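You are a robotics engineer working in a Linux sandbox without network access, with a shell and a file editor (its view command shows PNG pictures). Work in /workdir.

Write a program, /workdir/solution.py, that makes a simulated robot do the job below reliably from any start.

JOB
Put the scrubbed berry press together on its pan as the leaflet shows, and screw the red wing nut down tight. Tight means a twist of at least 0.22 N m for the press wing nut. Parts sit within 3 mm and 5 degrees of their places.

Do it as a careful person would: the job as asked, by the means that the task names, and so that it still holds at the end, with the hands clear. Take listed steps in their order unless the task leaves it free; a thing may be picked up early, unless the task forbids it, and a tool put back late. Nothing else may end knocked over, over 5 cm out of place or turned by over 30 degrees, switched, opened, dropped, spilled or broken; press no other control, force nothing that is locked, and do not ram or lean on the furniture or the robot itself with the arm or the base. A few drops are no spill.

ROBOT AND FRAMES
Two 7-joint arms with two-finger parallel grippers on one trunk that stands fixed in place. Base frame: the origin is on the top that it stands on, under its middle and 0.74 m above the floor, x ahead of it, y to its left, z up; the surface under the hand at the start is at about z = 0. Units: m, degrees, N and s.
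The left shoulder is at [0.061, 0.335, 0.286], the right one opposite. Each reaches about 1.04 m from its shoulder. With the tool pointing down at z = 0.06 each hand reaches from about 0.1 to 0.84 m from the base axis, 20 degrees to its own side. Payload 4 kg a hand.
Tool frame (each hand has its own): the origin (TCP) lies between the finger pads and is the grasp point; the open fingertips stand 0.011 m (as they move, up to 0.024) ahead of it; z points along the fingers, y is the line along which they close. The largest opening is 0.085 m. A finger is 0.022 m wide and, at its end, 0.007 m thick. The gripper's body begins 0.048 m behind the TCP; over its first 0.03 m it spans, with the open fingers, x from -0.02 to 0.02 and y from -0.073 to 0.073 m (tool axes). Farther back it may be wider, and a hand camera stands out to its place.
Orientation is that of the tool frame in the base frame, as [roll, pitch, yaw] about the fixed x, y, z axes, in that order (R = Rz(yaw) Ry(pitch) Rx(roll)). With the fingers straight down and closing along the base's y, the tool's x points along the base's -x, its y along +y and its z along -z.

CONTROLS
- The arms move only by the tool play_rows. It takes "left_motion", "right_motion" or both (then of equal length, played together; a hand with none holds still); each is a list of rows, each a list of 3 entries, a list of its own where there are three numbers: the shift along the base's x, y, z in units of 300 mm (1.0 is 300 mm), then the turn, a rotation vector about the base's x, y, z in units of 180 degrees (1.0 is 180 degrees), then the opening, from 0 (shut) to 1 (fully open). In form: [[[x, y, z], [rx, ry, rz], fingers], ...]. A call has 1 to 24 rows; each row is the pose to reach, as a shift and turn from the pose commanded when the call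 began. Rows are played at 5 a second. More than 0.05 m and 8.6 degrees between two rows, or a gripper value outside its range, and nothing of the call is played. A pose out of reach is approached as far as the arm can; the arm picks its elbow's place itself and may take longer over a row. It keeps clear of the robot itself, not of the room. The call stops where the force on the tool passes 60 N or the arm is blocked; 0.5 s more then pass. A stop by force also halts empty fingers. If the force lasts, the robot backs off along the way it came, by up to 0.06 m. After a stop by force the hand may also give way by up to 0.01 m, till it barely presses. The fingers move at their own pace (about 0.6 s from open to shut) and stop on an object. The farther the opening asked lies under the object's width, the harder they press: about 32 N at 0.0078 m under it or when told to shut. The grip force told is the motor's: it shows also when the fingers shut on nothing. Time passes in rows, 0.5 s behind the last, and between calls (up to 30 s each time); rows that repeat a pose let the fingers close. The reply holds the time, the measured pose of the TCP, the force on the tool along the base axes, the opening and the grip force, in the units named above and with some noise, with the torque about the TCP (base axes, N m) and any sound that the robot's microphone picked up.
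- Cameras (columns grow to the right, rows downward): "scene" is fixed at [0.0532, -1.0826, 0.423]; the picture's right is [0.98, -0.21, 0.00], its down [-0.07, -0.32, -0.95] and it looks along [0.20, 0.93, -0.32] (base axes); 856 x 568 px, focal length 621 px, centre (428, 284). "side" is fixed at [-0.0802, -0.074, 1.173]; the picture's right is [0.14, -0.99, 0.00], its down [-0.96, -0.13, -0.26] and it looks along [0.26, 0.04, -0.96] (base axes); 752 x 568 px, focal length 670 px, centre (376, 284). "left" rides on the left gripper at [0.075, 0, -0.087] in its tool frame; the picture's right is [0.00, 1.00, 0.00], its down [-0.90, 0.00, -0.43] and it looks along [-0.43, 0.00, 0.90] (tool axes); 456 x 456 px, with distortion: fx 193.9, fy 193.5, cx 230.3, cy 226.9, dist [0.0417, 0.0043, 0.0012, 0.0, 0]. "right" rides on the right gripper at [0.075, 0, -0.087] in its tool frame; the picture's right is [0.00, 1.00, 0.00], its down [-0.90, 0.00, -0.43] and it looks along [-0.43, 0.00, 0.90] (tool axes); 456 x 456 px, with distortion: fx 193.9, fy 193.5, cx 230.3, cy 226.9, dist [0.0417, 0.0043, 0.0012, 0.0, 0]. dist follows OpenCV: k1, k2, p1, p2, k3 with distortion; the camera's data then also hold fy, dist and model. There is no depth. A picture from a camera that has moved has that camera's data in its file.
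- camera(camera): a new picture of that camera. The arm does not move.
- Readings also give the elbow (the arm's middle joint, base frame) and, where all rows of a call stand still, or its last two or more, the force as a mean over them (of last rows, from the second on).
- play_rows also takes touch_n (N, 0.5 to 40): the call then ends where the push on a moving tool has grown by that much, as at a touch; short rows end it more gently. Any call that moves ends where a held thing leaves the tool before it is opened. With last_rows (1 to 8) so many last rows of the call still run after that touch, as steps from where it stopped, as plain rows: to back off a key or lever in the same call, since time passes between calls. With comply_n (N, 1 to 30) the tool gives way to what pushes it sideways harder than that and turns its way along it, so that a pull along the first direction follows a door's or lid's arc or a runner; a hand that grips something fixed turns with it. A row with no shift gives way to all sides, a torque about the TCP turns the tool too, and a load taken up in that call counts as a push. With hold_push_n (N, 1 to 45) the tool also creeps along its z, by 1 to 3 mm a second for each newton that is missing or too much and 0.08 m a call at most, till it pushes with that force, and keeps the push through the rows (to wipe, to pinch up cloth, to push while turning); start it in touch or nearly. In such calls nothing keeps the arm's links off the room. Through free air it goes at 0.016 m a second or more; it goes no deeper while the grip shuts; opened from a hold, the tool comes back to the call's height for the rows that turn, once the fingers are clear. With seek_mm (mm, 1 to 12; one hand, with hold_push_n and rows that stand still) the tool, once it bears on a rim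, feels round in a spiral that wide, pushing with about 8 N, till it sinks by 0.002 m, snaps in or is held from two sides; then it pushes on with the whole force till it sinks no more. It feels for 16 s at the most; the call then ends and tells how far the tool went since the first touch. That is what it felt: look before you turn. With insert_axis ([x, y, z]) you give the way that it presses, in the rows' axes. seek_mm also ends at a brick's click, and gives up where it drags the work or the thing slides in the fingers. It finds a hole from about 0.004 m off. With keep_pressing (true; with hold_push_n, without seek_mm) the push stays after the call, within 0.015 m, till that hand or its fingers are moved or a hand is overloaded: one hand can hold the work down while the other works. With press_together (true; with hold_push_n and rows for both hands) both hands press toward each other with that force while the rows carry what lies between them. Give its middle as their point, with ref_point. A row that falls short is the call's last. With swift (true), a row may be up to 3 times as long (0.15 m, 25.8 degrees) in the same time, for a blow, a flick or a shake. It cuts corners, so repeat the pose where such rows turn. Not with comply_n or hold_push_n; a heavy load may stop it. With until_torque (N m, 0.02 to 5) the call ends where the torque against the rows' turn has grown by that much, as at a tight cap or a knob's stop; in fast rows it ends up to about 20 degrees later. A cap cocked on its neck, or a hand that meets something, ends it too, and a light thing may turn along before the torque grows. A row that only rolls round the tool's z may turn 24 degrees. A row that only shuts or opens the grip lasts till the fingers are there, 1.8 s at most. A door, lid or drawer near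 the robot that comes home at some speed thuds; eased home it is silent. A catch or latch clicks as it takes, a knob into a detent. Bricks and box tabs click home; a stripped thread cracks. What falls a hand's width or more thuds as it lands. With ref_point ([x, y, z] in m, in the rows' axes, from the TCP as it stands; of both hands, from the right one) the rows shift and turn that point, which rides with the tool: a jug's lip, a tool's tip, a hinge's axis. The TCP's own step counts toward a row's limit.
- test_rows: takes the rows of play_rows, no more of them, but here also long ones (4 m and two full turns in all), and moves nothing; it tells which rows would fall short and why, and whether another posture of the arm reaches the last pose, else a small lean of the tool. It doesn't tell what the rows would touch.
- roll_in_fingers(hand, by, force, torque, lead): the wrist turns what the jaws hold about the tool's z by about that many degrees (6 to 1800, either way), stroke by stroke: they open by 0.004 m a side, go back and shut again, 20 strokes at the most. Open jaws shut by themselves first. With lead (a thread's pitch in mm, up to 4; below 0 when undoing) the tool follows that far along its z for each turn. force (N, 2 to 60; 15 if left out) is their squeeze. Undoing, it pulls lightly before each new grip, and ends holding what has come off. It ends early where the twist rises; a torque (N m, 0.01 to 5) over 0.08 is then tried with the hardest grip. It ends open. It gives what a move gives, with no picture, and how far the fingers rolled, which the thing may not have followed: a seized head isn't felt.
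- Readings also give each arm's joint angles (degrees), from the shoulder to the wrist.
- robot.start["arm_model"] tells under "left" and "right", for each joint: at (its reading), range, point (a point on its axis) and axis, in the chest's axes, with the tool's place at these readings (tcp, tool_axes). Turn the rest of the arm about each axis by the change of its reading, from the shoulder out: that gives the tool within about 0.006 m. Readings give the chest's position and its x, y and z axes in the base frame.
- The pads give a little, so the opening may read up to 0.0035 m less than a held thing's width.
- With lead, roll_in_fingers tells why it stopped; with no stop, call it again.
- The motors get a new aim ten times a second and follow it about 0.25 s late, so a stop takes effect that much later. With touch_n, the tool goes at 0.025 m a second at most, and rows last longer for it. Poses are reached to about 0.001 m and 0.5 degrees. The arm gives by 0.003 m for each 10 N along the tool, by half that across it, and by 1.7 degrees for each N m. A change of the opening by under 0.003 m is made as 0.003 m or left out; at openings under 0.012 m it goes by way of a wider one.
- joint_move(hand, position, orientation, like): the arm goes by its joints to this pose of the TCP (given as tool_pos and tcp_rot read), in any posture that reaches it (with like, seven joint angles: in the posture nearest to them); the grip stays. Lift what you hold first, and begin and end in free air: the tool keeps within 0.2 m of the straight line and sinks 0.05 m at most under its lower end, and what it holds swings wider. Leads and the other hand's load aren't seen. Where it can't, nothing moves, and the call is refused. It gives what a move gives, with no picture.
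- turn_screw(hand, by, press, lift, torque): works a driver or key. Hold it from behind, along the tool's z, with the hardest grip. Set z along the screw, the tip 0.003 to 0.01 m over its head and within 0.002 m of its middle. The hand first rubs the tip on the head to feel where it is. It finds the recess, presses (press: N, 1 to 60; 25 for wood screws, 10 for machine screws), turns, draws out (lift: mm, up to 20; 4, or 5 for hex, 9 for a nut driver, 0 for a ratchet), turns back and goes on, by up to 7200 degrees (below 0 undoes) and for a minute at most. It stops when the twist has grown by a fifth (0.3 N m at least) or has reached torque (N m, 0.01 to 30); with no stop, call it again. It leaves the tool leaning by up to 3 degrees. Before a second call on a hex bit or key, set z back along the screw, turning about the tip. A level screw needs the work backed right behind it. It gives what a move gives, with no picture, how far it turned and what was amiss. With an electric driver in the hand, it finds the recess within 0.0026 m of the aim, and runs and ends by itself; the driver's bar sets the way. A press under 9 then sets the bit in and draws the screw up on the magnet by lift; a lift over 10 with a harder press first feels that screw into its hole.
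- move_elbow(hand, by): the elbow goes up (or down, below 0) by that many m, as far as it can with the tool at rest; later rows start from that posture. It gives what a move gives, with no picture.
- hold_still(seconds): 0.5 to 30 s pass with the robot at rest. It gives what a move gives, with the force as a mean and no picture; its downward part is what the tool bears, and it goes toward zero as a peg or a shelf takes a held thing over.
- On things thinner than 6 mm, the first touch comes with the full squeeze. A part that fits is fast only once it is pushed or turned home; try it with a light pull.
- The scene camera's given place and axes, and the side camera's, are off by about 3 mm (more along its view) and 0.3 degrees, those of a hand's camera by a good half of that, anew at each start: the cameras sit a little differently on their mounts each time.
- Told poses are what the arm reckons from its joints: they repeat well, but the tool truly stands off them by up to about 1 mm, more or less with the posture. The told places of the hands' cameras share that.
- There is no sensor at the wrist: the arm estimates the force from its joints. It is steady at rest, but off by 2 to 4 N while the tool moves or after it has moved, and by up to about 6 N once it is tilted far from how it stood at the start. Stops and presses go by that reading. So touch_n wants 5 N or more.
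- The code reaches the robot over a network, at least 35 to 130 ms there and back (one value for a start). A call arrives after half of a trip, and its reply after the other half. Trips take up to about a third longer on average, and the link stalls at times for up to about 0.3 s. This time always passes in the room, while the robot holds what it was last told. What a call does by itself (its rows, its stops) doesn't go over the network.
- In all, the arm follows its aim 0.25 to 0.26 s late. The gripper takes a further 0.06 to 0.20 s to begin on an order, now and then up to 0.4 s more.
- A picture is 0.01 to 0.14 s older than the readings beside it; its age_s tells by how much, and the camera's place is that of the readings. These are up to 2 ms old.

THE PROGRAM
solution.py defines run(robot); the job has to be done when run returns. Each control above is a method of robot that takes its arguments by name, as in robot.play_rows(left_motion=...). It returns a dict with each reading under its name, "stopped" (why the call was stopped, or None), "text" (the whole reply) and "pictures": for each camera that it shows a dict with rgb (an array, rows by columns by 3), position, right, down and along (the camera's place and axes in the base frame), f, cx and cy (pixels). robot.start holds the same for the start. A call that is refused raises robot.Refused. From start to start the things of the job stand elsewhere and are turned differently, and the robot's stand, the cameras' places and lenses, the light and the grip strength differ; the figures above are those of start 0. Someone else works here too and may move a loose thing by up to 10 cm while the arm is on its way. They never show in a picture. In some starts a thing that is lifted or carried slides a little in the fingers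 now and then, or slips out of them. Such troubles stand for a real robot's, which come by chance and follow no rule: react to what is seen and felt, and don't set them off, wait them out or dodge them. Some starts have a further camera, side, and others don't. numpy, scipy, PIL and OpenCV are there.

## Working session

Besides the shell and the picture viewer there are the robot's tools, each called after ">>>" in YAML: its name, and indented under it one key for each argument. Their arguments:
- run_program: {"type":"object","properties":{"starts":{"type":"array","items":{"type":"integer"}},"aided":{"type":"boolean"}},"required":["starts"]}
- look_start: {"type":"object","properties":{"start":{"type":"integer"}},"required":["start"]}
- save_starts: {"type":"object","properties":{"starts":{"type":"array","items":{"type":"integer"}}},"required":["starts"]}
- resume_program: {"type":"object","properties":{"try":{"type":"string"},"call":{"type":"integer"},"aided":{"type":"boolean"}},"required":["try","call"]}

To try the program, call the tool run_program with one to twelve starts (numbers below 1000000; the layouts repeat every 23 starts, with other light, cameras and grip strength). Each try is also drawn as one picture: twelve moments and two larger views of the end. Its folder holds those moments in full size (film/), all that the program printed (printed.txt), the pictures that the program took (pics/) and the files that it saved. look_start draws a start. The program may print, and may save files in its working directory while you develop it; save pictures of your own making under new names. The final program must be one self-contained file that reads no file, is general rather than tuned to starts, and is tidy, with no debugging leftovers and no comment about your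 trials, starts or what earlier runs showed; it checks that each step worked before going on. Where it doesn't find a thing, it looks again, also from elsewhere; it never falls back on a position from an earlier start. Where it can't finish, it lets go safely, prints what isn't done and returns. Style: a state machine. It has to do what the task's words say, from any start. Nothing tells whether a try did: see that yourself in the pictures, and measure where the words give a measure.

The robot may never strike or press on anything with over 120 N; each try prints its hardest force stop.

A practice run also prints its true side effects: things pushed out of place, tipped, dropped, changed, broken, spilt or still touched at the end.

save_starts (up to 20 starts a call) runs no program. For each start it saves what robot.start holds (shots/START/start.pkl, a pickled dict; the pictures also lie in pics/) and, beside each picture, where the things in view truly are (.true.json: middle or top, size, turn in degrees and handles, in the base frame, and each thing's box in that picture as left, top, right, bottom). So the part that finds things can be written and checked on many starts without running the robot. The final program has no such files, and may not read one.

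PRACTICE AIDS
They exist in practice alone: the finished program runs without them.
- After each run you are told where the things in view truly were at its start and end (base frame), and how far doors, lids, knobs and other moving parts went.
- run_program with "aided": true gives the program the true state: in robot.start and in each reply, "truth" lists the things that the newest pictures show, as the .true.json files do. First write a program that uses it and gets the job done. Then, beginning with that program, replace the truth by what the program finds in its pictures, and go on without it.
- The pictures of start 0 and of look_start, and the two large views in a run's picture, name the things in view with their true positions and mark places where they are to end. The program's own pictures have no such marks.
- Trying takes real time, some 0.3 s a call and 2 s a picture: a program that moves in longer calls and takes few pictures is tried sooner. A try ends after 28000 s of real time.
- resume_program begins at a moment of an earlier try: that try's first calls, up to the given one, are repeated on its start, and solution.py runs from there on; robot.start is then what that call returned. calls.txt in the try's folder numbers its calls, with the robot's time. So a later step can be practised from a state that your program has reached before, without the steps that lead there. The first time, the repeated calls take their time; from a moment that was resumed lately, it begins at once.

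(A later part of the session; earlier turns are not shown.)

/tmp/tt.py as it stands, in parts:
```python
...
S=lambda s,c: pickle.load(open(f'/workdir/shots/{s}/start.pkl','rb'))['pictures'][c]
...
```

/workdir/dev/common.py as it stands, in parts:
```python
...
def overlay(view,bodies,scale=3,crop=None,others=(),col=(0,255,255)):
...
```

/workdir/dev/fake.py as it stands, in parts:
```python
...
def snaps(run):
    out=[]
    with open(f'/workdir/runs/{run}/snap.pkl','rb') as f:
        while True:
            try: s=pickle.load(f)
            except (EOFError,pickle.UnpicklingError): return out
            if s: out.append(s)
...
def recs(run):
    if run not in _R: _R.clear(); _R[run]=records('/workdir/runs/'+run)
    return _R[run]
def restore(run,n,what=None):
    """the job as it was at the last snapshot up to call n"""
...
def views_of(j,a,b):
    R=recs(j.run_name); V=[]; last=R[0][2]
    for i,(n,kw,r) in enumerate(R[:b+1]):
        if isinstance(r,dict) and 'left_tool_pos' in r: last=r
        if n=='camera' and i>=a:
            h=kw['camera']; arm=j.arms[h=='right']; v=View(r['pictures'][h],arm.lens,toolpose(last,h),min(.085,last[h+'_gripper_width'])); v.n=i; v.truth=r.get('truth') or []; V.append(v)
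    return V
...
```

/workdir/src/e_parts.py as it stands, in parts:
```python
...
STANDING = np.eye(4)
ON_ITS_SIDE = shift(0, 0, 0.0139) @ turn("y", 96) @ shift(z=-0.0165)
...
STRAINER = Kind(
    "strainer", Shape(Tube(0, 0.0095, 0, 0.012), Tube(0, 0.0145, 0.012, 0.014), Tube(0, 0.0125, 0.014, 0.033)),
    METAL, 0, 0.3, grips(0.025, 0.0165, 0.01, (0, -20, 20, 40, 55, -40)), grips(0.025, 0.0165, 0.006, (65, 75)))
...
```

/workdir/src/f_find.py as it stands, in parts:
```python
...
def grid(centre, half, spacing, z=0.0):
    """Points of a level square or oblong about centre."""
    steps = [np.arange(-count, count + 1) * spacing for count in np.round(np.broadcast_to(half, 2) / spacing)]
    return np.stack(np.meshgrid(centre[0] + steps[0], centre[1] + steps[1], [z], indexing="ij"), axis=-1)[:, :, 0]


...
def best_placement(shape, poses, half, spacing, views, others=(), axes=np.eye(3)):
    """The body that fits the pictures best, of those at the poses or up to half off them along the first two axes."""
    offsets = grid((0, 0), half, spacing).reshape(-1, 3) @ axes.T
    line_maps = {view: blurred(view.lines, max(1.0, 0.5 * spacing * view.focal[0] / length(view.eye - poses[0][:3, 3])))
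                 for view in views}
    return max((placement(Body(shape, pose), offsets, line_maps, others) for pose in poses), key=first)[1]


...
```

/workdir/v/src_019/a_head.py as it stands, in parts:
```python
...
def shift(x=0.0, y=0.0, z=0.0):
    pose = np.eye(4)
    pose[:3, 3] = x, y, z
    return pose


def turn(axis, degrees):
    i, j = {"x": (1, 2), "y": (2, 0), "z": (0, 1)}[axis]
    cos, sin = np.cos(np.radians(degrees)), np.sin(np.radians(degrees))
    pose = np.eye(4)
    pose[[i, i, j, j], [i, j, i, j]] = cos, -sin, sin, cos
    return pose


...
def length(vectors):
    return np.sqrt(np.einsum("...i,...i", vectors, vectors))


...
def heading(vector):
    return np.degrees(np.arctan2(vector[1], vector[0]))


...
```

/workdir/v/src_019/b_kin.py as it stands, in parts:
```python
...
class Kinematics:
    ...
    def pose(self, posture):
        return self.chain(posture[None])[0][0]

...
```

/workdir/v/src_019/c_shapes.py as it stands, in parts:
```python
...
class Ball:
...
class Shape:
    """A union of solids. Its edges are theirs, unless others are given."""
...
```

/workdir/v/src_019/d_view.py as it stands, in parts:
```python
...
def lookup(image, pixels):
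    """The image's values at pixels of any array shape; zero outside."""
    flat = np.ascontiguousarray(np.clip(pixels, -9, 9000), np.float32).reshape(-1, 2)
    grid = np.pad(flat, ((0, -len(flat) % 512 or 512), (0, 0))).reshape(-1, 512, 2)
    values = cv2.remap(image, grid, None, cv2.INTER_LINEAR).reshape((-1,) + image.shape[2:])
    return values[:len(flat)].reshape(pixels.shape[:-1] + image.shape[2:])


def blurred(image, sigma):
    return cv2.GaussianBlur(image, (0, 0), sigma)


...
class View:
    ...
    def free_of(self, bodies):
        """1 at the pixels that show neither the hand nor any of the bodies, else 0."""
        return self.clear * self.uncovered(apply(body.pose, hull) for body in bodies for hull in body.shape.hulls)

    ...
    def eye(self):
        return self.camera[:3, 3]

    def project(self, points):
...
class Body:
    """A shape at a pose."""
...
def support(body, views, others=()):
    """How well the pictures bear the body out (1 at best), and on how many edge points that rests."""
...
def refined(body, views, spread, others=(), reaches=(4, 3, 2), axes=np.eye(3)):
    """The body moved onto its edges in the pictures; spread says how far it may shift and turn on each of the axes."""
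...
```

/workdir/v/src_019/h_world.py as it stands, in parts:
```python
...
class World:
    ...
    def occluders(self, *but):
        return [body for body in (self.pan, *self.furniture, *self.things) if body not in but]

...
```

```bash
cd /workdir; cd dev; for f in common.py fake.py hook.py x6.py x7.py t34.py t38.py t35.py t36.py t37.py; do echo "=== $f"; cat $f; done; ls ../runs | tail -30
```

```text
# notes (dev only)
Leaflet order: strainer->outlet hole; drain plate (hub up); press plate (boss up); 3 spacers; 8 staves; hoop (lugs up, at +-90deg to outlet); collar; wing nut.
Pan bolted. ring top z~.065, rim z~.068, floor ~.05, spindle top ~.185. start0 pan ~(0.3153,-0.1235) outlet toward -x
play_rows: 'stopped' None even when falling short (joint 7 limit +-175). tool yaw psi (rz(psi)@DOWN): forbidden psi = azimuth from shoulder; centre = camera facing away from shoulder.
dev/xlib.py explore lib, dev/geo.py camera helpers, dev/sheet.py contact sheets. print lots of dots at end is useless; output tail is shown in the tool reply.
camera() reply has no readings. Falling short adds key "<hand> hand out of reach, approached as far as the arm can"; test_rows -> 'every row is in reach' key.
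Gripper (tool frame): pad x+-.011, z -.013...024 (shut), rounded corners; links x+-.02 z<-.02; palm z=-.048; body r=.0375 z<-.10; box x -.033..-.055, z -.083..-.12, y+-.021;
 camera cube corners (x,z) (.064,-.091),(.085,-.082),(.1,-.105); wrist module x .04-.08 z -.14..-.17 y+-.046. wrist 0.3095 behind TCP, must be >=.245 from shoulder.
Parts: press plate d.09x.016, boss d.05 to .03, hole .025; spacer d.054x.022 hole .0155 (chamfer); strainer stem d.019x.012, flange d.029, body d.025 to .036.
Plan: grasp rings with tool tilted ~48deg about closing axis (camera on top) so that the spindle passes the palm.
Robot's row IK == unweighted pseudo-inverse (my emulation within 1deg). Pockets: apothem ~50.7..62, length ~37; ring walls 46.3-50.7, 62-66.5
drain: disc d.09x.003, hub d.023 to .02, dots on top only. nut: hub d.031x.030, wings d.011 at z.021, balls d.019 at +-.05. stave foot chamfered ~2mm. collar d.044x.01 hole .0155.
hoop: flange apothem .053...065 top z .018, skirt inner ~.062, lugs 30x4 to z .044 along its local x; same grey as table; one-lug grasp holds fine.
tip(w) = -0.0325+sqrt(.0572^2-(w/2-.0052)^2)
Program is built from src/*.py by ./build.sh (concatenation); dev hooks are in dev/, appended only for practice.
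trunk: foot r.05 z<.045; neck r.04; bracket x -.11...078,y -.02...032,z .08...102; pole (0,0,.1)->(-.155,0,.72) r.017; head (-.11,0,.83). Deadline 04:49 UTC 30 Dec
=== common.py
import sys,pickle,glob,json,time,os
sys.path.insert(0,'/workdir/dev')
exec(''.join(open(f).read() for f in sorted(glob.glob('/workdir/src/*.py'))),globals())
from sheet import sheet
from geo import ld,plane,ortho,onz
np.set_printoptions(precision=4,suppress=True,linewidth=200)
def overlay(view,bodies,scale=3,crop=None,others=(),col=(0,255,255)):
    im=cv2.resize(np.clip(view.image,0,255).astype(np.uint8),None,fx=scale,fy=scale,interpolation=cv2.INTER_CUBIC)
    m=cv2.resize(view.clear,None,fx=scale,fy=scale)<0.5; im[m,2]=np.minimum(255,im[m,2].astype(int)+40)
    for b in bodies:
        e=b.visible_edges(view,[o for o in others if o is not b])
        for u in view.project(apply(b.pose,e[:,:3])): cv2.circle(im,tuple(((u+.5)*scale-.5).round().astype(int).tolist()),1 if scale>2 else 0,col,-1)
    if crop:
        c=(view.project(bodies[0].middle)*scale).astype(int); h=crop*scale//2
        im=np.pad(im,((2*h,2*h),(2*h,2*h),(0,0))); c=np.clip(c,-h,456*scale+h)+2*h; im=im[c[1]-h:c[1]+h,c[0]-h:c[0]+h]
    return im
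def records(run):
    out=[]
    with open(f'{run}/log.pkl','rb') as f:
        while True:
            try: out.append(pickle.load(f))
            except (EOFError,pickle.UnpicklingError): return out
def survey_data(run):
    """calibrated views of a survey run (x2)"""
    R=records(run); st=R[0][2]
    class Rb: start=st
    rd=Readings(Rb); arms={h:Arm(rd,h) for h in('left','right')}
    fv=[a.first_view for a in arms.values()]
    for v in fv: learn_cast(v)
    pan=find_pan(fv); V={h:[] for h in arms}
    last=st
    for n,kw,r in R[1:]:
        if 'left_tool_pos' in r: last=r
        if n=='camera': V[kw['camera']].append(View(r['pictures'][kw['camera']],arms[kw['camera']].lens,toolpose(last,kw['camera']),0.085))
    P=[calibrate(arms[h].lens,pan,V[h][:4]) for h in arms]
    s=int(run.split('start')[-1])
    tr=json.load(open(f'/workdir/shots/{s%23}/pics/000_left.true.json'))['things']
    return arms,P,V,tr
SURVEYS=sorted(glob.glob('/workdir/runs/009_*')+glob.glob('/workdir/runs/010_*'),key=lambda r:int(r.split('start')[-1]))
KIND={'outlet strainer':STRAINER,'drain plate':DRAIN_PLATE,'wooden press plate':PRESS_PLATE,'spacer block':SPACER,'thrust collar':COLLAR,'oak stave':STAVE,'basket hoop':HOOP} if 'STRAINER' in globals() else {}
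def true_body(t):
    return Body(KIND[t['name']].shape,shift(t['centre'][0],t['centre'][1],t['foot_top_z'][0])@turn('z',t['yaw']))
def toolpose(r,h):
    T=shift(*r[h+'_tool_pos']); T[:3,:3]=Rotation.from_euler('xyz',r[h+'_tcp_rot'],degrees=True).as_matrix(); return T
def job_views(run,cal={'left':None,'right':None}):
    """all views of a job run, with calibrated lenses: arms, pans, [(call index, hand, view, last readings)]"""
    R=[r for r in records(run) if r[0]!='note']; st=R[0][2]
    class Rb: start=st
    rd=Readings(Rb); arms={h:Arm(rd,h) for h in('left','right')}
    fv=[a.first_view for a in arms.values()]
    for v in fv: learn_cast(v)
    pan=find_pan(fv); V=[]; last=st
    for i,(n,kw,r) in enumerate(R):
        if isinstance(r,dict) and 'left_tool_pos' in r: last=r
        if n=='camera':
            h=kw['camera']; V.append((i,h,View(r['pictures'][h],arms[h].lens,toolpose(last,h),min(.085,last[h+'_gripper_width'])),{**last,'truth':r.get('truth')}))
    P={h:calibrate(arms[h].lens,pan,[v for _,g,v,_ in V if g==h][:4]) for h in arms}
    return arms,P,V
KINDS={s.kind.name:s.kind for s in SEATS}
def cases(what,kind=None,runs='*'):
    for f in sorted(glob.glob(f'/workdir/v/cases_{runs}.pkl')):
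        for c in pickle.load(open(f,'rb')):
            if c['what']==what and kind in(None,c['kind']):
                p,m,cast,tool,op=c['raw']; c['view']=View(p,Lens(m,cast),tool,op); c['id']=f"{f.split('cases_')[1][:-4].replace('_start','/')}@{c['i']}"
                c['others']=[Body(PAN,c['pan']),Body(RACK,c['rack'])]+[Body(KINDS[k].shape,p) for k,p,_ in c['things']]
                yield c
def err(c,body,within=0.03):
    T=[t for t in c['truth'] or () if KIND[t['name']].name==c['kind']]
    if not T: return None
    t=min(T,key=lambda t:length(np.array(t['centre'])-body.middle)); e=body.middle-t['centre']
    return (e,t['tilt']) if length(e)<within else None
def survey(run):
    D=pickle.load(open(f'/workdir/v/survey_{run}.pkl','rb'))
    return [View(p,Lens(m,c),t,o) for p,m,c,t,o in D['views']],Body(PAN,D['pan']),D['truth']
def search_cases(pat='*'):
    for f in sorted(glob.glob(f'/workdir/v/search_{pat}.pkl')):
        for c in pickle.load(open(f,'rb')):
            c['truth']=[t for v in c['views'] for t in v[1] or ()]
            c['views']=[View(p,Lens(m,ca),t,o) for (p,m,ca,t,o),_,_ in c['views']]
            c['others']=[Body(PAN,c['pan']),Body(TRUNK,np.eye(4)),Body(RACK,c['rack']),Body(LEAFLET,c['leaf'])]+[Body(KINDS[k].shape,p) for k,p in c['things']]
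            c['id']=f"{c['run'].split('/')[-1]}@{c['i']}"; K=KINDS[c['kind']]
            T=[t for t in c['truth'] if t['name'] in KIND and KIND[t['name']] is K and all(length(o.middle-t['centre'])>0.008 for o in c['others'][4:])]
            c['true']=T[-1] if T else None
            yield c
=== fake.py
"""A kinematic stand-in for dry runs of the planning code."""
from common import *
class Fake:
    class Refused(Exception): pass
    def __init__(s,start):
        s.start=start; s.v=dict(start); s.k={h:Kinematics(start,h) for h in('left','right')}; s.n=0
    def setq(s,h,q):
        T=s.k[h].pose(q); s.v[h+'_joint angles']=np.degrees(q).tolist(); s.v[h+'_tool_pos']=T[:3,3].tolist(); s.v[h+'_tcp_rot']=Rotation.from_matrix(T[:3,:3]).as_euler('xyz',degrees=True).tolist()
    def joint_move(s,hand,position,orientation,like):
        s.n+=1; s.setq(hand,np.radians(like)); print('  jm',hand,np.round(like),np.round(position,3)); return dict(s.v)
    def camera(s,camera): return {'pictures':{camera:s.start['pictures'][camera]}}
def snaps(run):
    out=[]
    with open(f'/workdir/runs/{run}/snap.pkl','rb') as f:
        while True:
            try: s=pickle.load(f)
            except (EOFError,pickle.UnpicklingError): return out
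            if s: out.append(s)
_R={}
def recs(run):
    if run not in _R: _R.clear(); _R[run]=records('/workdir/runs/'+run)
    return _R[run]
def restore(run,n,what=None):
    """the job as it was at the last snapshot up to call n"""
    s=[s for s in snaps(run) if s['n']<=n and what in(None,s['what'])][-1]; f=Fake(recs(run)[0][2]); j=Job(f)
    for a,q,(m,c),o in zip(j.arms,s['q'],s['lens'],s['opening']): f.setq(a.hand,q); a.lens.mount,a.lens.cast=m,c; f.v[a.hand+'_gripper_width']=o
    j.readings.values.update(f.v)
    j.world=w=World(j.arms,Body(PAN,s['pan'])); j.pans={a:Body(PAN,p) for a,p in zip(j.arms,s['pans'])}
    if s['leaf'] is not None: w.furniture[-1]=Body(LEAFLET,s['leaf'])
    j.rack=Body(RACK,s['rack']); j.parts=[Part(KINDS[k].shape,p,KINDS[k],None if i is None else SEATS[i]) for k,p,i,_ in s['parts']]
    w.things=[j.rack]+[p for p,x in zip(j.parts,s['parts']) if x[3]]; j.active=None if s['active'] is None else j.arms[s['active']]; j.setbacks=s['setbacks']; t=s['task']
    if t:
        p=j.parts[t['part']]; seat=next((x for x in SEATS if np.allclose(x.pose,t['seat']) and x.kind is p.kind),None) or Seat(p.kind,t['seat'],0)
        j.task=Task(p,seat,j.arms[t['arm']],Grip(*t['grip']),Way(t['end'],t['course'],t['hold'] is None,0,t['top']),t['foot'],t['hold'])
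    j.snap=s; j.run_name=run
    return j
def views_of(j,a,b):
    R=recs(j.run_name); V=[]; last=R[0][2]
    for i,(n,kw,r) in enumerate(R[:b+1]):
        if isinstance(r,dict) and 'left_tool_pos' in r: last=r
        if n=='camera' and i>=a:
            h=kw['camera']; arm=j.arms[h=='right']; v=View(r['pictures'][h],arm.lens,toolpose(last,h),min(.085,last[h+'_gripper_width'])); v.n=i; v.truth=r.get('truth') or []; V.append(v)
    return V
def staves_only():
    Job.open_seats=property(lambda s:[seat for seat in SEATS[6:14] if not any(p.seat is seat for p in s.parts)])
=== hook.py


# ---- dev hook
import pickle as _pickle, time as _time, traceback as _tb
np.set_printoptions(precision=4, suppress=True, linewidth=220)
_L = {'r': {}, 'n': 0, 'sup': None}
def _wrap(owner, name, after=None, before=None):
    f = owner[name] if isinstance(owner, dict) else getattr(owner, name, None)
    if f is None: return
    def g(*a, **k):
        b = before(*a, **k) if before else None
        out = f(*a, **k)
        if after: after(b, out, *a, **k)
        return out
    g.__name__ = name
    if isinstance(owner, dict): owner[name] = g
    else: setattr(owner, name, g)
def _mm(v): return np.round(np.array(v) * 1e3, 1).tolist()
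def _truth(body):
    T = _L['r'].get('truth')
    if not T: return None
    t = min(T, key=lambda t: length(np.array(t['centre']) - body.middle))
    return t if length(np.array(t['centre']) - body.middle) < 0.03 else None
def _err(body, R=np.eye(3)):
    t = _truth(body)
    return ('err', _mm((body.middle - t['centre']) @ R), 'tilt', t['tilt']) if t else ()
def _sight(b, out, job, part, *a, **k):
    print('@%d sight' % _L['n'], part.kind.name, out, np.round(_L['sup'], 2).tolist(), _mm((part.pose - b)[:2, 3]), *_err(part, part.pose[:3, :3] if part.kind is STAVE else np.eye(3)))
def _inhand(b, out, body, view, *a, **k):
    print('@%d inhand' % _L['n'], _mm((body.pose - out.pose)[2, 3]), *_err(out, np.column_stack([unit(view.tool[:3, 0] * [1, 1, 0]), view.tool[:3, 1], UP])))
def _measure(b, out, job):
    print('      pan', _mm((out.pose - job.pans[job.task.arm].pose)[:3, 3]))
def _choose(b, out, job):
    t = job.task
    if t and out and out.__name__ == 'approach':
        print('@%d CHOOSE' % _L['n'], t.part.kind.name, SEATS.index(t.seat) if t.seat in SEATS else 'ASIDE', t.arm.hand, 'grip', (t.part.kind.grips + t.part.kind.spare_grips).index(t.grip), 'course', t.way.course[0, 0], 'tilt', round(angle_between(t.part.pose[:3, 2], UP)), 'to tilt', round(angle_between(t.seat.pose[:3, 2], UP)), 'cost', round(t.way.cost, 1), _mm(t.part.pose[:2, 3]), 'cpu', round(_time.process_time()))
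def _nut(b, out, job):
    t = job.task
    print('@%d nut' % _L['n'], t.strokes, 'torque', t.torque, 'z', _mm(t.part.pose[2, 3] - t.seat.pose[2, 3]), 'lag', round(wrapped(heading(t.part.pose[:2, 0]) - heading(t.arm.pose[:2, 0]), 180)), np.round(_L['sup'], 2).tolist(), 'q7', round(np.degrees(t.arm.posture[6])))
def _release(job):
    print('@%d release' % _L['n'], job.task.part.kind.name, 'off', _mm(job.task.arm.pose[:3, 3] - job.task.way.end[:3, 3]))
def _cands(b, out, kind, *a, **k):
    print('@%d found' % _L['n'], kind.name, [np.round(c.pose[:2, 3], 3).tolist() for c in out])
def _search(b, out, job):
    p = job.task.part
    print('@%d search' % _L['n'], p.kind.name, _mm(p.middle), 'tilt', round(angle_between(p.pose[:3, 2], UP)), *_err(p))
def _likeliest(b, out, kind, bodies, views, others, fav=()):
    print('@%d likeliest' % _L['n'], sorted({(round(float(s), 2), n, round(angle_between(b.pose[:3, 2], UP))) for b in [*bodies, *fav] for s, n in [support(b, views, others)]})[::-1][:5])
def _swung(b, out, body, view, *a):
    print('@%d swung' % _L['n'], np.round(difference(out.pose, body.pose).reshape(2, 3) @ view.tool[:3, :3] * [[1e3], [1]], 1).ravel().tolist(), 'sup', round(support(out, [view])[0], 2), 'tilt', round(angle_between(out.pose[:3, 2], UP), 1), *_err(out))
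def _rise(arm, h, *a, **k):
    if h < 0.3 and _tb.extract_stack()[-3].name == 'insert': print('@%d PROBE' % _L['n'], round(arm.height, 4))
def _snapshot(job, what, n):
    w, t = job.world, job.task
    if not w or not job.parts: return None
    return dict(what=what, n=n, parts=[(p.kind.name, p.pose.copy(), SEATS.index(p.seat) if p.seat else None, p in w.things) for p in job.parts],
                rack=job.rack.pose.copy(), pan=w.pan.pose, pans=[job.pans[a].pose for a in job.arms], leaf=w.furniture[-1].pose if w.furniture[-1].shape is LEAFLET else None,
                lens=[(a.lens.mount, a.lens.cast) for a in job.arms], q=[a.posture for a in job.arms], opening=[a.opening for a in job.arms], active=job.active and job.arms.index(job.active), setbacks=job.setbacks,
                task=t and dict(part=job.parts.index(t.part), arm=job.arms.index(t.arm), foot=t.foot.copy(), seat=t.seat.pose, grip=(t.grip.pose, t.grip.width), end=t.way.end, course=t.way.course, top=t.way.top, hold=t.hold))
def _snap(what):
    def before(job):
        with open('snap.pkl', 'ab') as f: _pickle.dump(_snapshot(job, what, _L['n']), f)
    return before
if 'Job' in globals():
    for _w in ('choose', 'search', 'approach', 'carry'): _wrap(Job, _w, None, _snap(_w))
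    _wrap(globals(), 'support', lambda b, out, *a, **k: _L.update(sup=out))
    _wrap(Job, 'search', _search); _wrap(globals(), 'likeliest', _likeliest); _wrap(globals(), 'swung', _swung)
    _wrap(globals(), 'slid', _inhand); _wrap(globals(), 'candidates', _cands)
    _wrap(Job, 'sight', _sight, lambda job, part, *a, **k: part.pose.copy()); _wrap(Job, 'measure', _measure); _wrap(Job, 'choose', _choose)
    _wrap(Job, 'inspect_nut', _nut); _wrap(Job, 'release', None, _release); _wrap(Arm, 'rise_to', None, _rise)
class _Logged:
    def __init__(s, robot):
        s.robot, s.start, s.Refused, s.n = robot, robot.start, robot.Refused, 0
        s.f = open('log.pkl', 'wb'); _pickle.dump(('start', {}, robot.start), s.f); s.t0 = _time.time()
    def __getattr__(s, name):
        def call(**kw):
            s.n += 1; t = _time.time()
            try:
                r = getattr(s.robot, name)(**kw)
            except s.robot.Refused as e:
                _pickle.dump((name, kw, str(e)), s.f); print('   #%d' % s.n, name, 'REFUSED', e); raise
            _pickle.dump((name, kw, r), s.f); s.f.flush(); _L['r'] = r; _L['n'] = s.n
            h = kw.get('hand') or kw.get('camera') or ('left' if 'left_motion' in kw else 'right')
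            o = {k: v for k, v in kw.items() if not k.endswith('motion') and k not in ('hand', 'position', 'orientation')}
            if 'like' in o: o['like'] = np.round(o['like']).astype(int).tolist()
            if h + '_tool_pos' in r:
                known = set(s.start) | {'truth'}
                extra = {k: v for k, v in r.items() if k not in known and 'mean' not in k and 'joints allow' not in k}
                print('   #%d %.1fs(%d)' % (s.n, r['time_s'], _time.time() - s.t0), name[:5], h[0], len(kw.get(h + '_motion', '')), o or '', r[h + '_tool_pos'], r[h + '_tcp_rot'], 'F', r[h + '_wrist_force'], 'T', r[h + '_ft_torque'],
                      'w', r[h + '_gripper_width'], r[h + '_grip_force'], 'q', np.round(r[h + '_joint angles']).astype(int).tolist(), r['stopped'] or '', extra or '', list(r['pictures']) or '')
            else:
                print('   #%d' % s.n, name, o, '' if name == 'camera' else r['text'][:300])
            return r
        return call
_run = run
def run(robot):
    try:
        _run(_Logged(robot))
    except Exception:
        print(_tb.format_exc())
    print('cpu', _time.process_time())
    print('\n' * 3000)
=== x6.py


# ---- experiment: the strainer is dropped until it topples
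_rng = None
_n = [0]
Job.open_seats = property(lambda s: [seat for seat in SEATS[:1] if not any(p.seat is seat for p in s.parts)])
_grasp = Job.grasp
def grasp(self):
    global _rng
    task, arm = self.task, self.task.arm
    if _rng is None:
        _rng = np.random.default_rng(int(abs(self.readings.robot.start['left_tool_pos'][0] * 1e4)))
    if not task.part.upright or _n[0] >= 4:
        _n[0] = 9
        return _grasp(self)
    _n[0] += 1
    arm.set_opening(0)
    task.hold = inverse(task.part.pose) @ arm.pose
    self.world.things.remove(task.part)
    h = _rng.choice([0.02, 0.03, 0.05, 0.08]) + 0.015 * _n[0]
    start = arm.pose
    off = _rng.normal(size=6) * [0.002, 0.002, 0, 4, 4, 1]
    arm.go(nudged(task.way.at(h), off), stride=0.02)
    print('@%d DROP' % _L['n'], round(h, 3), np.round(off * [1e3, 1e3, 1, 1, 1, 1], 1).tolist())
    arm.grip = 0.035
    arm.go(shift(z=0.02) @ arm.aim, pause=2)
    self.setbacks = 0
    raise Setback('dropped on purpose')
Job.grasp = grasp
_search0 = Job.search
def search(self):
    try:
        return _search0(self)
    finally:
        print('likeliest truth', [(t['centre'], t['tilt'], t['yaw']) for t in _L['r'].get('truth') or () if 'strainer' in t['name']])
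        if self.setbacks > 2: self.setbacks = 99
Job.search = search
=== x7.py


# ---- experiment: the strainer is dropped until it topples
_rng = None
_n = [0]
Job.open_seats = property(lambda s: [seat for seat in SEATS[:1] if not any(p.seat is seat for p in s.parts)])
_grasp = Job.grasp
def grasp(self):
    global _rng
    task, arm = self.task, self.task.arm
    if _rng is None:
        _rng = np.random.default_rng(int(abs(self.readings.robot.start['left_tool_pos'][0] * 1e4)))
    if not task.part.upright or _n[0] >= 4:
        _n[0] = 9
        return _grasp(self)
    _n[0] += 1
    arm.set_opening(0)
    task.hold = inverse(task.part.pose) @ arm.pose
    self.world.things.remove(task.part)
    h = _rng.choice([0.02, 0.03, 0.05, 0.08]) + 0.015 * _n[0]
    start = arm.pose
    off = _rng.normal(size=6) * [0.002, 0.002, 0, 4, 4, 1]
    arm.go(nudged(task.way.at(h), off), stride=0.02)
    print('@%d DROP' % _L['n'], round(h, 3), np.round(off * [1e3, 1e3, 1, 1, 1, 1], 1).tolist())
    arm.grip = 0.035
    arm.go(shift(z=0.02) @ arm.aim, pause=2)
    self.setbacks = 0
    raise Setback('dropped on purpose')
Job.grasp = grasp
def search(self):
    task, world = self.task, self.world
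    arms = sorted(self.arms, key=lambda arm: arm is not task.arm)
    def around(centre, r, h, azs):
        return [view for az in azs for view in self.look_from(arms, centre * [1, 1, 0] + apply(turn("z", az), (r, 0, h)), tilts=[10])]
    around(task.foot, 0.1, 0.35, range(0, 360, 90))
    t = [t for t in _L['r'].get('truth') or () if 'strainer' in t['name']]
    c = np.array(t[0]['centre']) if t else task.foot
    print('@%d likeliest truth' % _L['n'], t)
    for az in range(0, 360, 90):
        self.look_from(arms, c * [1, 1, 0] + apply(turn("z", az), (0.02, 0, 0.18)), az + np.array([-30, 0, 30]), [10, 0])
    self.setbacks = 99
    return self.finish
Job.search = search
=== t34.py
from fake import *
from PIL import Image
D=[]
for s in (0,3,5,11,14,17,20):
    run=f'020_start{s}'; S=[x for x in snaps(run) if x['what']=='search']; R=recs(run)
    for a,b in zip(S,S[1:]+[dict(n=len(R)-1)]):
        j=restore(run,a['n'],'search'); V=views_of(j,a['n'],b['n'])
        T=[t for v in V for t in v.truth if 'strainer' in t['name']]
        raw=[]
        for v in V:
            n,kw,r=R[v.n]; raw.append((r['pictures'][kw['camera']],v.lens.mount,v.lens.cast,v.tool,0.085,v.n))
        D.append(dict(run=run,n=a['n'],raw=raw,true=T[0] if T else None,foot=j.task.foot,others=[(b.shape is PAN and 'pan' or b is j.rack and 'rack' or b.shape is LEAFLET and 'leaf' or getattr(b,'kind',None) and b.kind.name,b.pose) for b in j.world.occluders(j.task.part)]))
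pickle.dump(D,open('/workdir/v/lying_strainer.pkl','wb'))
print([(d['run'],d['n'],len(d['raw'])) for d in D]); print(D[0]['true'])
rows=[]
for d in D:
    if d['run'] in [x[0] for x in rows]: continue
    V=[View(p,Lens(m,c),t,o) for p,m,c,t,o,_ in d['raw'][:4]]
    b=Body(Shape(Ball((0,0,0),0.001)),shift(*d['true']['centre']))
    rows.append((d['run'],np.hstack([overlay(v,[b],5,50) for v in V]+[np.zeros((250,250,3),np.uint8)]*(4-len(V)))))
Image.fromarray(np.vstack([r for _,r in rows[:6]])).save('/workdir/v/o.png')
=== t38.py
"""lying strainer detection"""
from fake import *
from PIL import Image
SH={'pan':PAN,'rack':RACK,'leaf':LEAFLET}
def lying_cases():
    for d in pickle.load(open('/workdir/v/lying_strainer.pkl','rb')):
        if d['run']=='020_start3' and d['n']>60 and len(d['raw'])<5: pass
        j=restore(d['run'],d['n'],'search'); d['others']=j.world.occluders(j.task.part)
        d['views']=[View(p,Lens(m,c),t,o) for p,m,c,t,o,_ in d['raw']]
        yield d
if __name__=='__main__':
  rows=[]
  for d in lying_cases():
    if not d['true']: continue
    V=d['views'][:4]; DEBUG.clear(); t0=time.time(); c=np.array(d['true']['centre'])
    if length((c-d['foot'])[:2])>0.16: print(d['run'],d['n'],'elsewhere'); continue
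    candidates(STRAINER,V,d['foot'],0.16,d['others'],1,ON_ITS_SIDE); L=list(DEBUG); DEBUG.clear(); candidates(STRAINER,V,d['foot'],0.16,d['others'],1); S=list(DEBUG)
    f=lambda L:[(round(float(m),2),round(float(s[0]),2),s[1],round(1e3*length((b.middle-c)[:2])),round(heading(b.pose[:2,2]))) for _,m,s,ov,ts,b in sorted(L,key=lambda x:-x[2][0]) if ov<0.007 and ts>0.3][:2]
    print(d['run'][4:],d['n'],'yaw',d['true']['yaw'],'lying',f(L),'standing',f(S)[:1],round(time.time()-t0))
=== t35.py
"""surveys: margins of the finder"""
from fake import *
runs=sorted(r.split('/')[-1] for p in sys.argv[2:] for r in glob.glob('/workdir/runs/'+p) if os.path.exists(r+'/snap.pkl'))[int(sys.argv[1])::2]
for run in runs:
    n=snaps(run)[0]['n']; j=restore(run,n,'choose'); w=j.world; V=views_of(j,1,n); s=int(run.split('start')[1])%23
    tr=json.load(open(f'/workdir/shots/{s}/pics/000_left.true.json'))['things']
    old={k:[p.middle for p in j.parts if p.kind is k] for k in KINDS.values()}; old[FULL_RACK]=[j.rack.middle]
    for k in KINDS.values():
        T=[np.array(t['centre']) for t in tr if KIND[t['name']] is k]
        if T: old[k]=T
    j.views=V; j.setbacks=0; DEBUG.clear()
    try: j.take_stock()
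    except Setback as e: print(run,e)
    out=[]
    for name,merit,sup,ov,ts,b in DEBUG:
        k=KINDS.get(name,FULL_RACK); ok=min(length((b.middle-c)[:2]) for c in old[k])<0.006
        out.append((run,name,ok,merit,sup[0],sup[1],ov,ts,b.middle))
    pickle.dump(out,open(f'/workdir/v/margins_{run}.pkl','wb'))
=== t36.py
import pickle,glob,numpy as np
A=[x for f in glob.glob('/workdir/v/margins_*.pkl') for x in pickle.load(open(f,'rb'))]
print(len({a[0] for a in A}),'surveys')
for name in dict.fromkeys(a[1] for a in A):
    T=[a for a in A if a[1]==name and a[2]]; F=[a for a in A if a[1]==name and not a[2]]
    sc=lambda a:a[4]+0.3*a[3]
    print(name,'true',len(T),'score low',sorted(round(float(sc(a)),2) for a in T)[:4],'overlap max',round(1e3*max(a[6] for a in T),1),'tint low',sorted(round(float(a[7]),2) for a in T)[:3],'count low',sorted(a[5] for a in T)[:2])
    for a in sorted(F,key=sc)[::-1][:5]: print('     false',a[0],round(sc(a),2),'n',a[5],'ov',round(a[6]*1e3),'tint',round(a[7],2),a[8][:2].round(2))
print()
for run in sorted({a[0] for a in A}):
    S=[a for a in A if a[0]==run and a[1]=='strainer' and a[6]<0.007 and a[7]>0.3]
    f=lambda L:[(round(float(a[3]),2),round(float(a[4]),2),a[5]) for a in sorted(L,key=sc)[::-1][:2]]
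    if max(map(sc,[a for a in S if not a[2]]),default=0)>0.33: print(run,'true',f([a for a in S if a[2]]),'false',f([a for a in S if not a[2]]),[a[8][:2].round(2) for a in sorted(S,key=sc)[::-1] if not a[2]][:1])
=== t37.py
import pickle,glob,numpy as np
A=[x for f in glob.glob('/workdir/v/margins_*.pkl') for x in pickle.load(open(f,'rb'))]
A=[a for a in A if a[6]<0.007 and a[7]>0.3]
for N,M in ((20,0.3),(40,0.5),(60,0.6)):
  sc=lambda a:a[4]*a[5]/(a[5]+N)+M*a[3]
  print(N,M)
  for name in dict.fromkeys(a[1] for a in A):
    T=[a for a in A if a[1]==name and a[2]]; F=[a for a in A if a[1]==name and not a[2]]
    m=min(min(sc(a) for a in T if a[0]==r)-max([sc(a) for a in F if a[0]==r],default=0) for r in {a[0] for a in T})
    print('  ',name,'true min %.2f'%min(map(sc,T)),'false max',sorted(round(float(sc(a)),2) for a in F)[::-1][:4],'margin %.2f'%m,'merit min %.2f'%min(a[3] for a in T))
018_start19
018_start3
018_start4
018_start9
019_start19
019_start20
019_start21
019_start22
019_start23
019_start24
019_start25
019_start28
019_start30
019_start31
019_start35
019_start36
020_start0
020_start11
020_start14
020_start17
020_start20
020_start3
020_start5
020_start8
021_start13
021_start17
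021_start22
021_start3
021_start8
021_start9
```

```bash
cd /workdir/dev && cat > t39.py <<'EOF'
"""close views of the dropped strainer (run 021)"""
from fake import *
from PIL import Image
def close_cases():
    for s in (3,8,9,13,17,22):
        run=f'021_start{s}'; R=recs(run); S=[x for x in snaps(run) if x['what']=='search']
        n=S[-1]['n']; j=restore(run,n,'search'); V=views_of(j,n,len(R)-1)
        T=[t for v in V for t in v.truth if 'strainer' in t['name']]
        yield dict(run=run,j=j,far=[v for v in V if v.eye[2]>0.3],near=[v for v in V if v.eye[2]<0.3],true=T[-1] if T else None,others=j.world.occluders(j.task.part),foot=j.task.foot)
if __name__=='__main__':
    rows=[]
    for d in close_cases():
        print(d['run'],len(d['far']),len(d['near']),d['true'] and {k:d['true'][k] for k in ('centre','yaw','tilt')},d['foot'])
        b=Body(Shape(Ball((0,0,0),0.001)),shift(*d['true']['centre']))
        V=d['near']; rows.append(np.hstack([overlay(v,[b],3,80) for v in V]+[np.zeros((240,240,3),np.uint8)]*(4-len(V))))
    Image.fromarray(np.vstack(rows)).save('/workdir/v/o.png')
EOF
python3 t39.py
```

```text
021_start3 4 4 {'centre': [0.449, -0.312, 0.014], 'yaw': 58.0, 'tilt': 96} [ 0.4385 -0.3053  0.0653]
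021_start8 4 3 {'centre': [0.325, -0.107, 0.014], 'yaw': -69.0, 'tilt': 96} [ 0.2042 -0.155   0.0655]
021_start9 4 4 {'centre': [0.379, -0.558, 0.018], 'yaw': 104.0, 'tilt': 0} [ 0.2945 -0.4122  0.1147]
021_start13 4 4 {'centre': [0.291, -0.198, 0.014], 'yaw': 145.0, 'tilt': 96} [ 0.3071 -0.1794  0.0649]
021_start17 4 4 {'centre': [0.159, 0.143, 0.014], 'yaw': 148.0, 'tilt': 96} [0.1422 0.1175 0.0649]
021_start22 4 4 {'centre': [0.457, -0.184, 0.014], 'yaw': -179.0, 'tilt': 96} [ 0.4559 -0.1491  0.0655]
```

View /workdir/v/o.png

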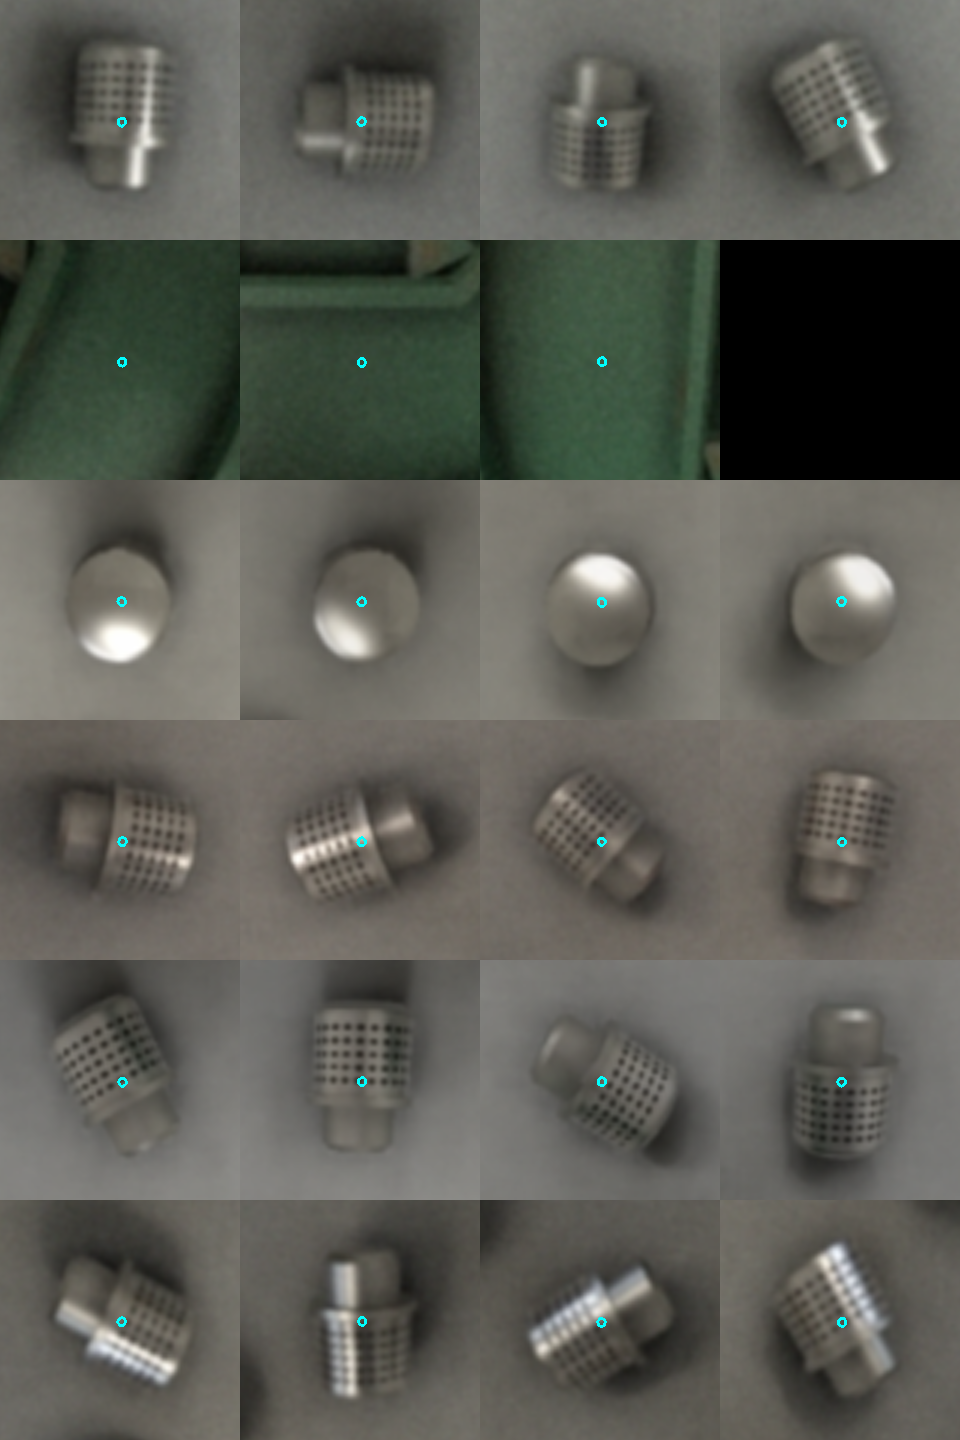

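```bash
cd /workdir/dev && cat > t40.py <<'EOF'
from t39 import *
rows=[]
for d in close_cases():
    if d['run'].endswith('t8'): continue
    c=np.array(d['true']['centre']); V=d['near']; O=d['others']; t0=time.time()
    out=[]
    for rest in (STANDING,ON_ITS_SIDE):
        L=[]
        for ang in range(0,360 if rest is ON_ITS_SIDE else 1,30):
            poses=[shift(c[0]+0.004,c[1]-0.003)@turn('z',ang+a)@rest for a in (-10,0,10)]
            b=best_placement(STRAINER.shape,poses,0.012,0.002,V,O)
            b=refined(b,V,(0.003,0.003,0,0,0,5*(rest is ON_ITS_SIDE)),O)
            L.append((support(b,V,O),b))
        L.sort(key=lambda x:-x[0][0])
        out.append([(round(float(s[0]),2),s[1],round(1e3*length((b.middle-c)[:2]),1),round(heading(b.pose[:2,2]))) for s,b in L[:5]])
        if rest is ON_ITS_SIDE: rows.append(np.hstack([overlay(v,[L[0][1]],3,80) for v in V]))
    print(d['run'],'\n standing',out[0],'\n lying',out[1],round(time.time()-t0))
Image.fromarray(np.vstack(rows)).save('/workdir/v/o.png')
EOF
python3 t40.py
```

```text
021_start3 
 standing [(0.37, 180, np.float64(11.0), 0)] 
 lying [(0.37, 369, np.float64(4.8), 49), (0.32, 370, np.float64(5.5), 44), (0.29, 373, np.float64(13.9), -122), (0.22, 368, np.float64(12.5), -139), (0.2, 364, np.float64(12.1), -49)] 3
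021_start9 
 standing [(0.69, 177, np.float64(0.5), 0)] 
 lying [(0.22, 385, np.float64(2.8), 9), (0.2, 367, np.float64(3.4), 134), (0.19, 367, np.float64(3.3), 133), (0.19, 365, np.float64(10.5), -42), (0.19, 364, np.float64(10.4), -47)] 3
021_start13 
 standing [(0.37, 180, np.float64(9.0), 0)] 
 lying [(0.25, 368, np.float64(5.7), 49), (0.24, 370, np.float64(3.4), -129), (0.24, 365, np.float64(3.8), -140), (0.23, 367, np.float64(6.4), 40), (0.23, 362, np.float64(12.5), 148)] 3
021_start17 
 standing [(0.34, 179, np.float64(5.8), 0)] 
 lying [(0.29, 372, np.float64(1.5), 58), (0.24, 369, np.float64(1.2), -111), (0.23, 373, np.float64(1.3), -102), (0.17, 374, np.float64(6.7), 131), (0.16, 383, np.float64(0.6), -142)] 3
021_start22 
 standing [(0.29, 177, np.float64(6.3), 0)] 
 lying [(0.31, 377, np.float64(1.1), 0), (0.29, 369, np.float64(3.4), 18), (0.29, 370, np.float64(5.1), -16), (0.26, 357, np.float64(9.3), -171), (0.26, 370, np.float64(6.0), 157)] 3
```

View /workdir/v/o.png

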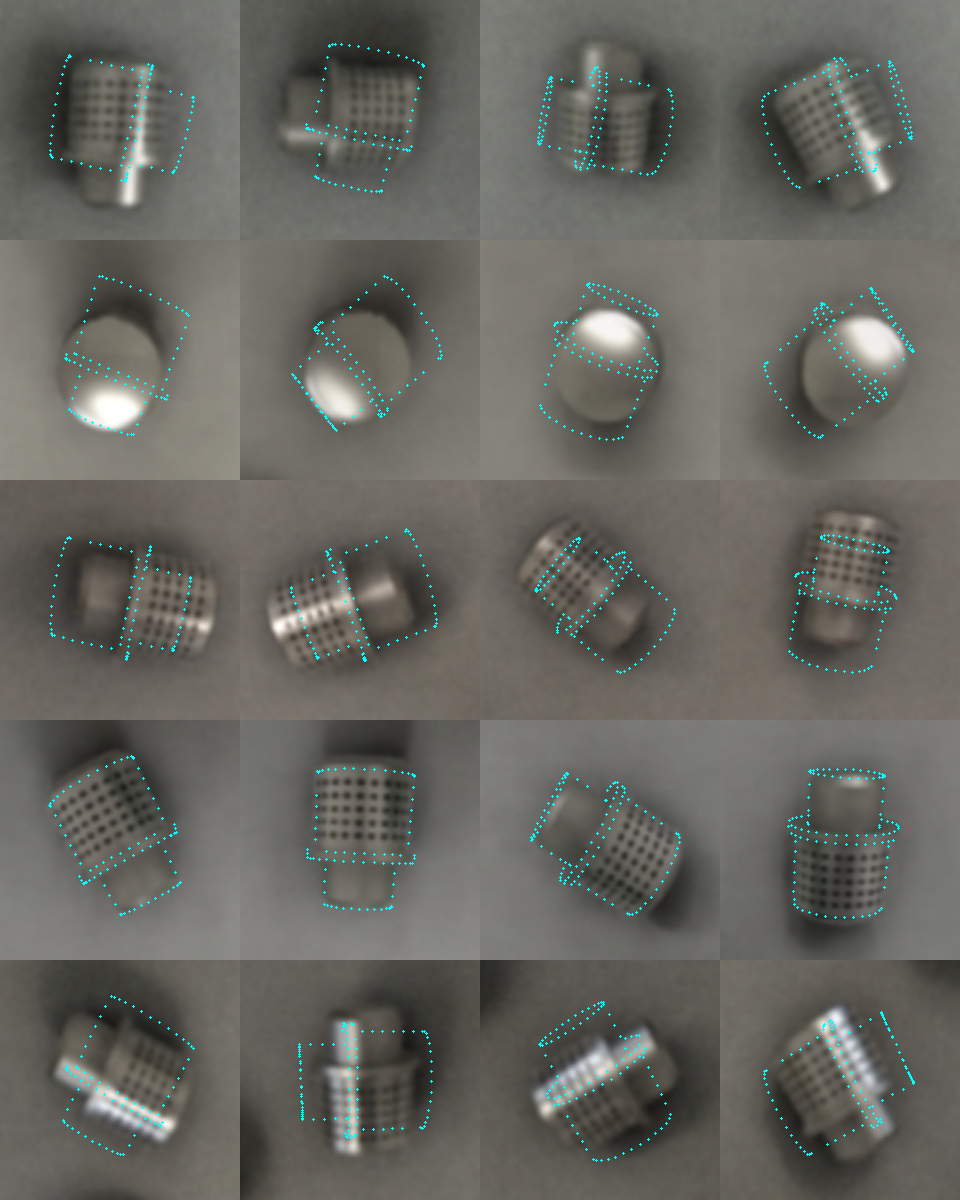

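```bash
cd /workdir/dev && cat > t41.py <<'EOF'
from t39 import *
def dots(v):
    g=np.log(v.image.mean(axis=2)+8)
    xx,yy,xy=(cv2.Sobel(g,cv2.CV_32F,*o,ksize=3)/4 for o in ((2,0),(0,2),(1,1)))
    least=(xx+yy)/2-np.hypot((xx-yy)/2,xy)
    return np.clip((least-0.012)/0.02,0,1)
if __name__=='__main__':
  rows=[]
  for d in close_cases():
    if d['run'].endswith('t8'): continue
    c=np.array(d['true']['centre']); V=d['near']; O=d['others']; t0=time.time()
    cells=grid(c+[0.004,-0.003,0],0.03,0.001,0.024)
    M=[lookup(dots(v)*v.free_of(O),v.project(cells)) for v in V]
    D=blurred(np.mean(M,0).astype(np.float32),5); m=cells[np.unravel_index(D.argmax(),D.shape)]
    L=[]
    for a in range(0,360,6):
        b=best_placement(STRAINER.shape,[shift(*m[:2])@turn('z',a)@shift(-0.0075)@ON_ITS_SIDE],0.001,0.001,V,O)
        L.append((round(float(support(b,V,O)[0]),2),a,b))
    L.sort(key=lambda x:-x[0])
    print(d['run'],'dots',D.max().round(3),'median',np.median(D).round(3),'off',((m-c)[:2]*1e3).round(1),'dir',round(heading(m-c)),'yaw',d['true']['yaw'],[x[:2] for x in L[:8]])
    ims=[cv2.resize(np.dstack([x*255]*3).astype(np.uint8),(240,240)) for x in (M[0],M[2],D/0.2)]
    rows.append(np.hstack([overlay(v,[L[0][2]],3,80) for v in V[:2]]+ims))
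  Image.fromarray(np.vstack(rows)).save('/workdir/v/o.png')
EOF
python3 t41.py
```

```text
021_start3 dots 0.153 median 0.009 off [ 5. -5.] dir -45 yaw 58.0 [(0.25, 324), (0.2, 330), (0.18, 228), (0.18, 270), (0.18, 276), (0.17, 318), (0.17, 336), (0.16, 222)]
021_start9 dots 0.015 median 0.0 off [14.  5.] dir 20 yaw 104.0 [(0.19, 282), (0.18, 288), (0.16, 120), (0.16, 126), (0.16, 276), (0.16, 294), (0.14, 114), (0.14, 132)]
021_start13 dots 0.153 median 0.007 off [-5. -5.] dir -135 yaw 145.0 [(0.25, 234), (0.23, 228), (0.22, 240), (0.21, 222), (0.16, 246), (0.15, 48), (0.15, 216), (0.15, 252)]
021_start17 dots 0.15 median 0.004 off [3. 7.] dir 67 yaw 148.0 [(0.25, 60), (0.23, 54), (0.18, 66), (0.16, 48), (0.15, 72), (0.14, 90), (0.14, 228), (0.14, 234)]
021_start22 dots 0.147 median 0.011 off [ 1. -7.] dir -82 yaw -179.0 [(0.27, 276), (0.26, 270), (0.23, 282), (0.21, 0), (0.19, 6), (0.19, 168), (0.19, 198), (0.19, 354)]
```

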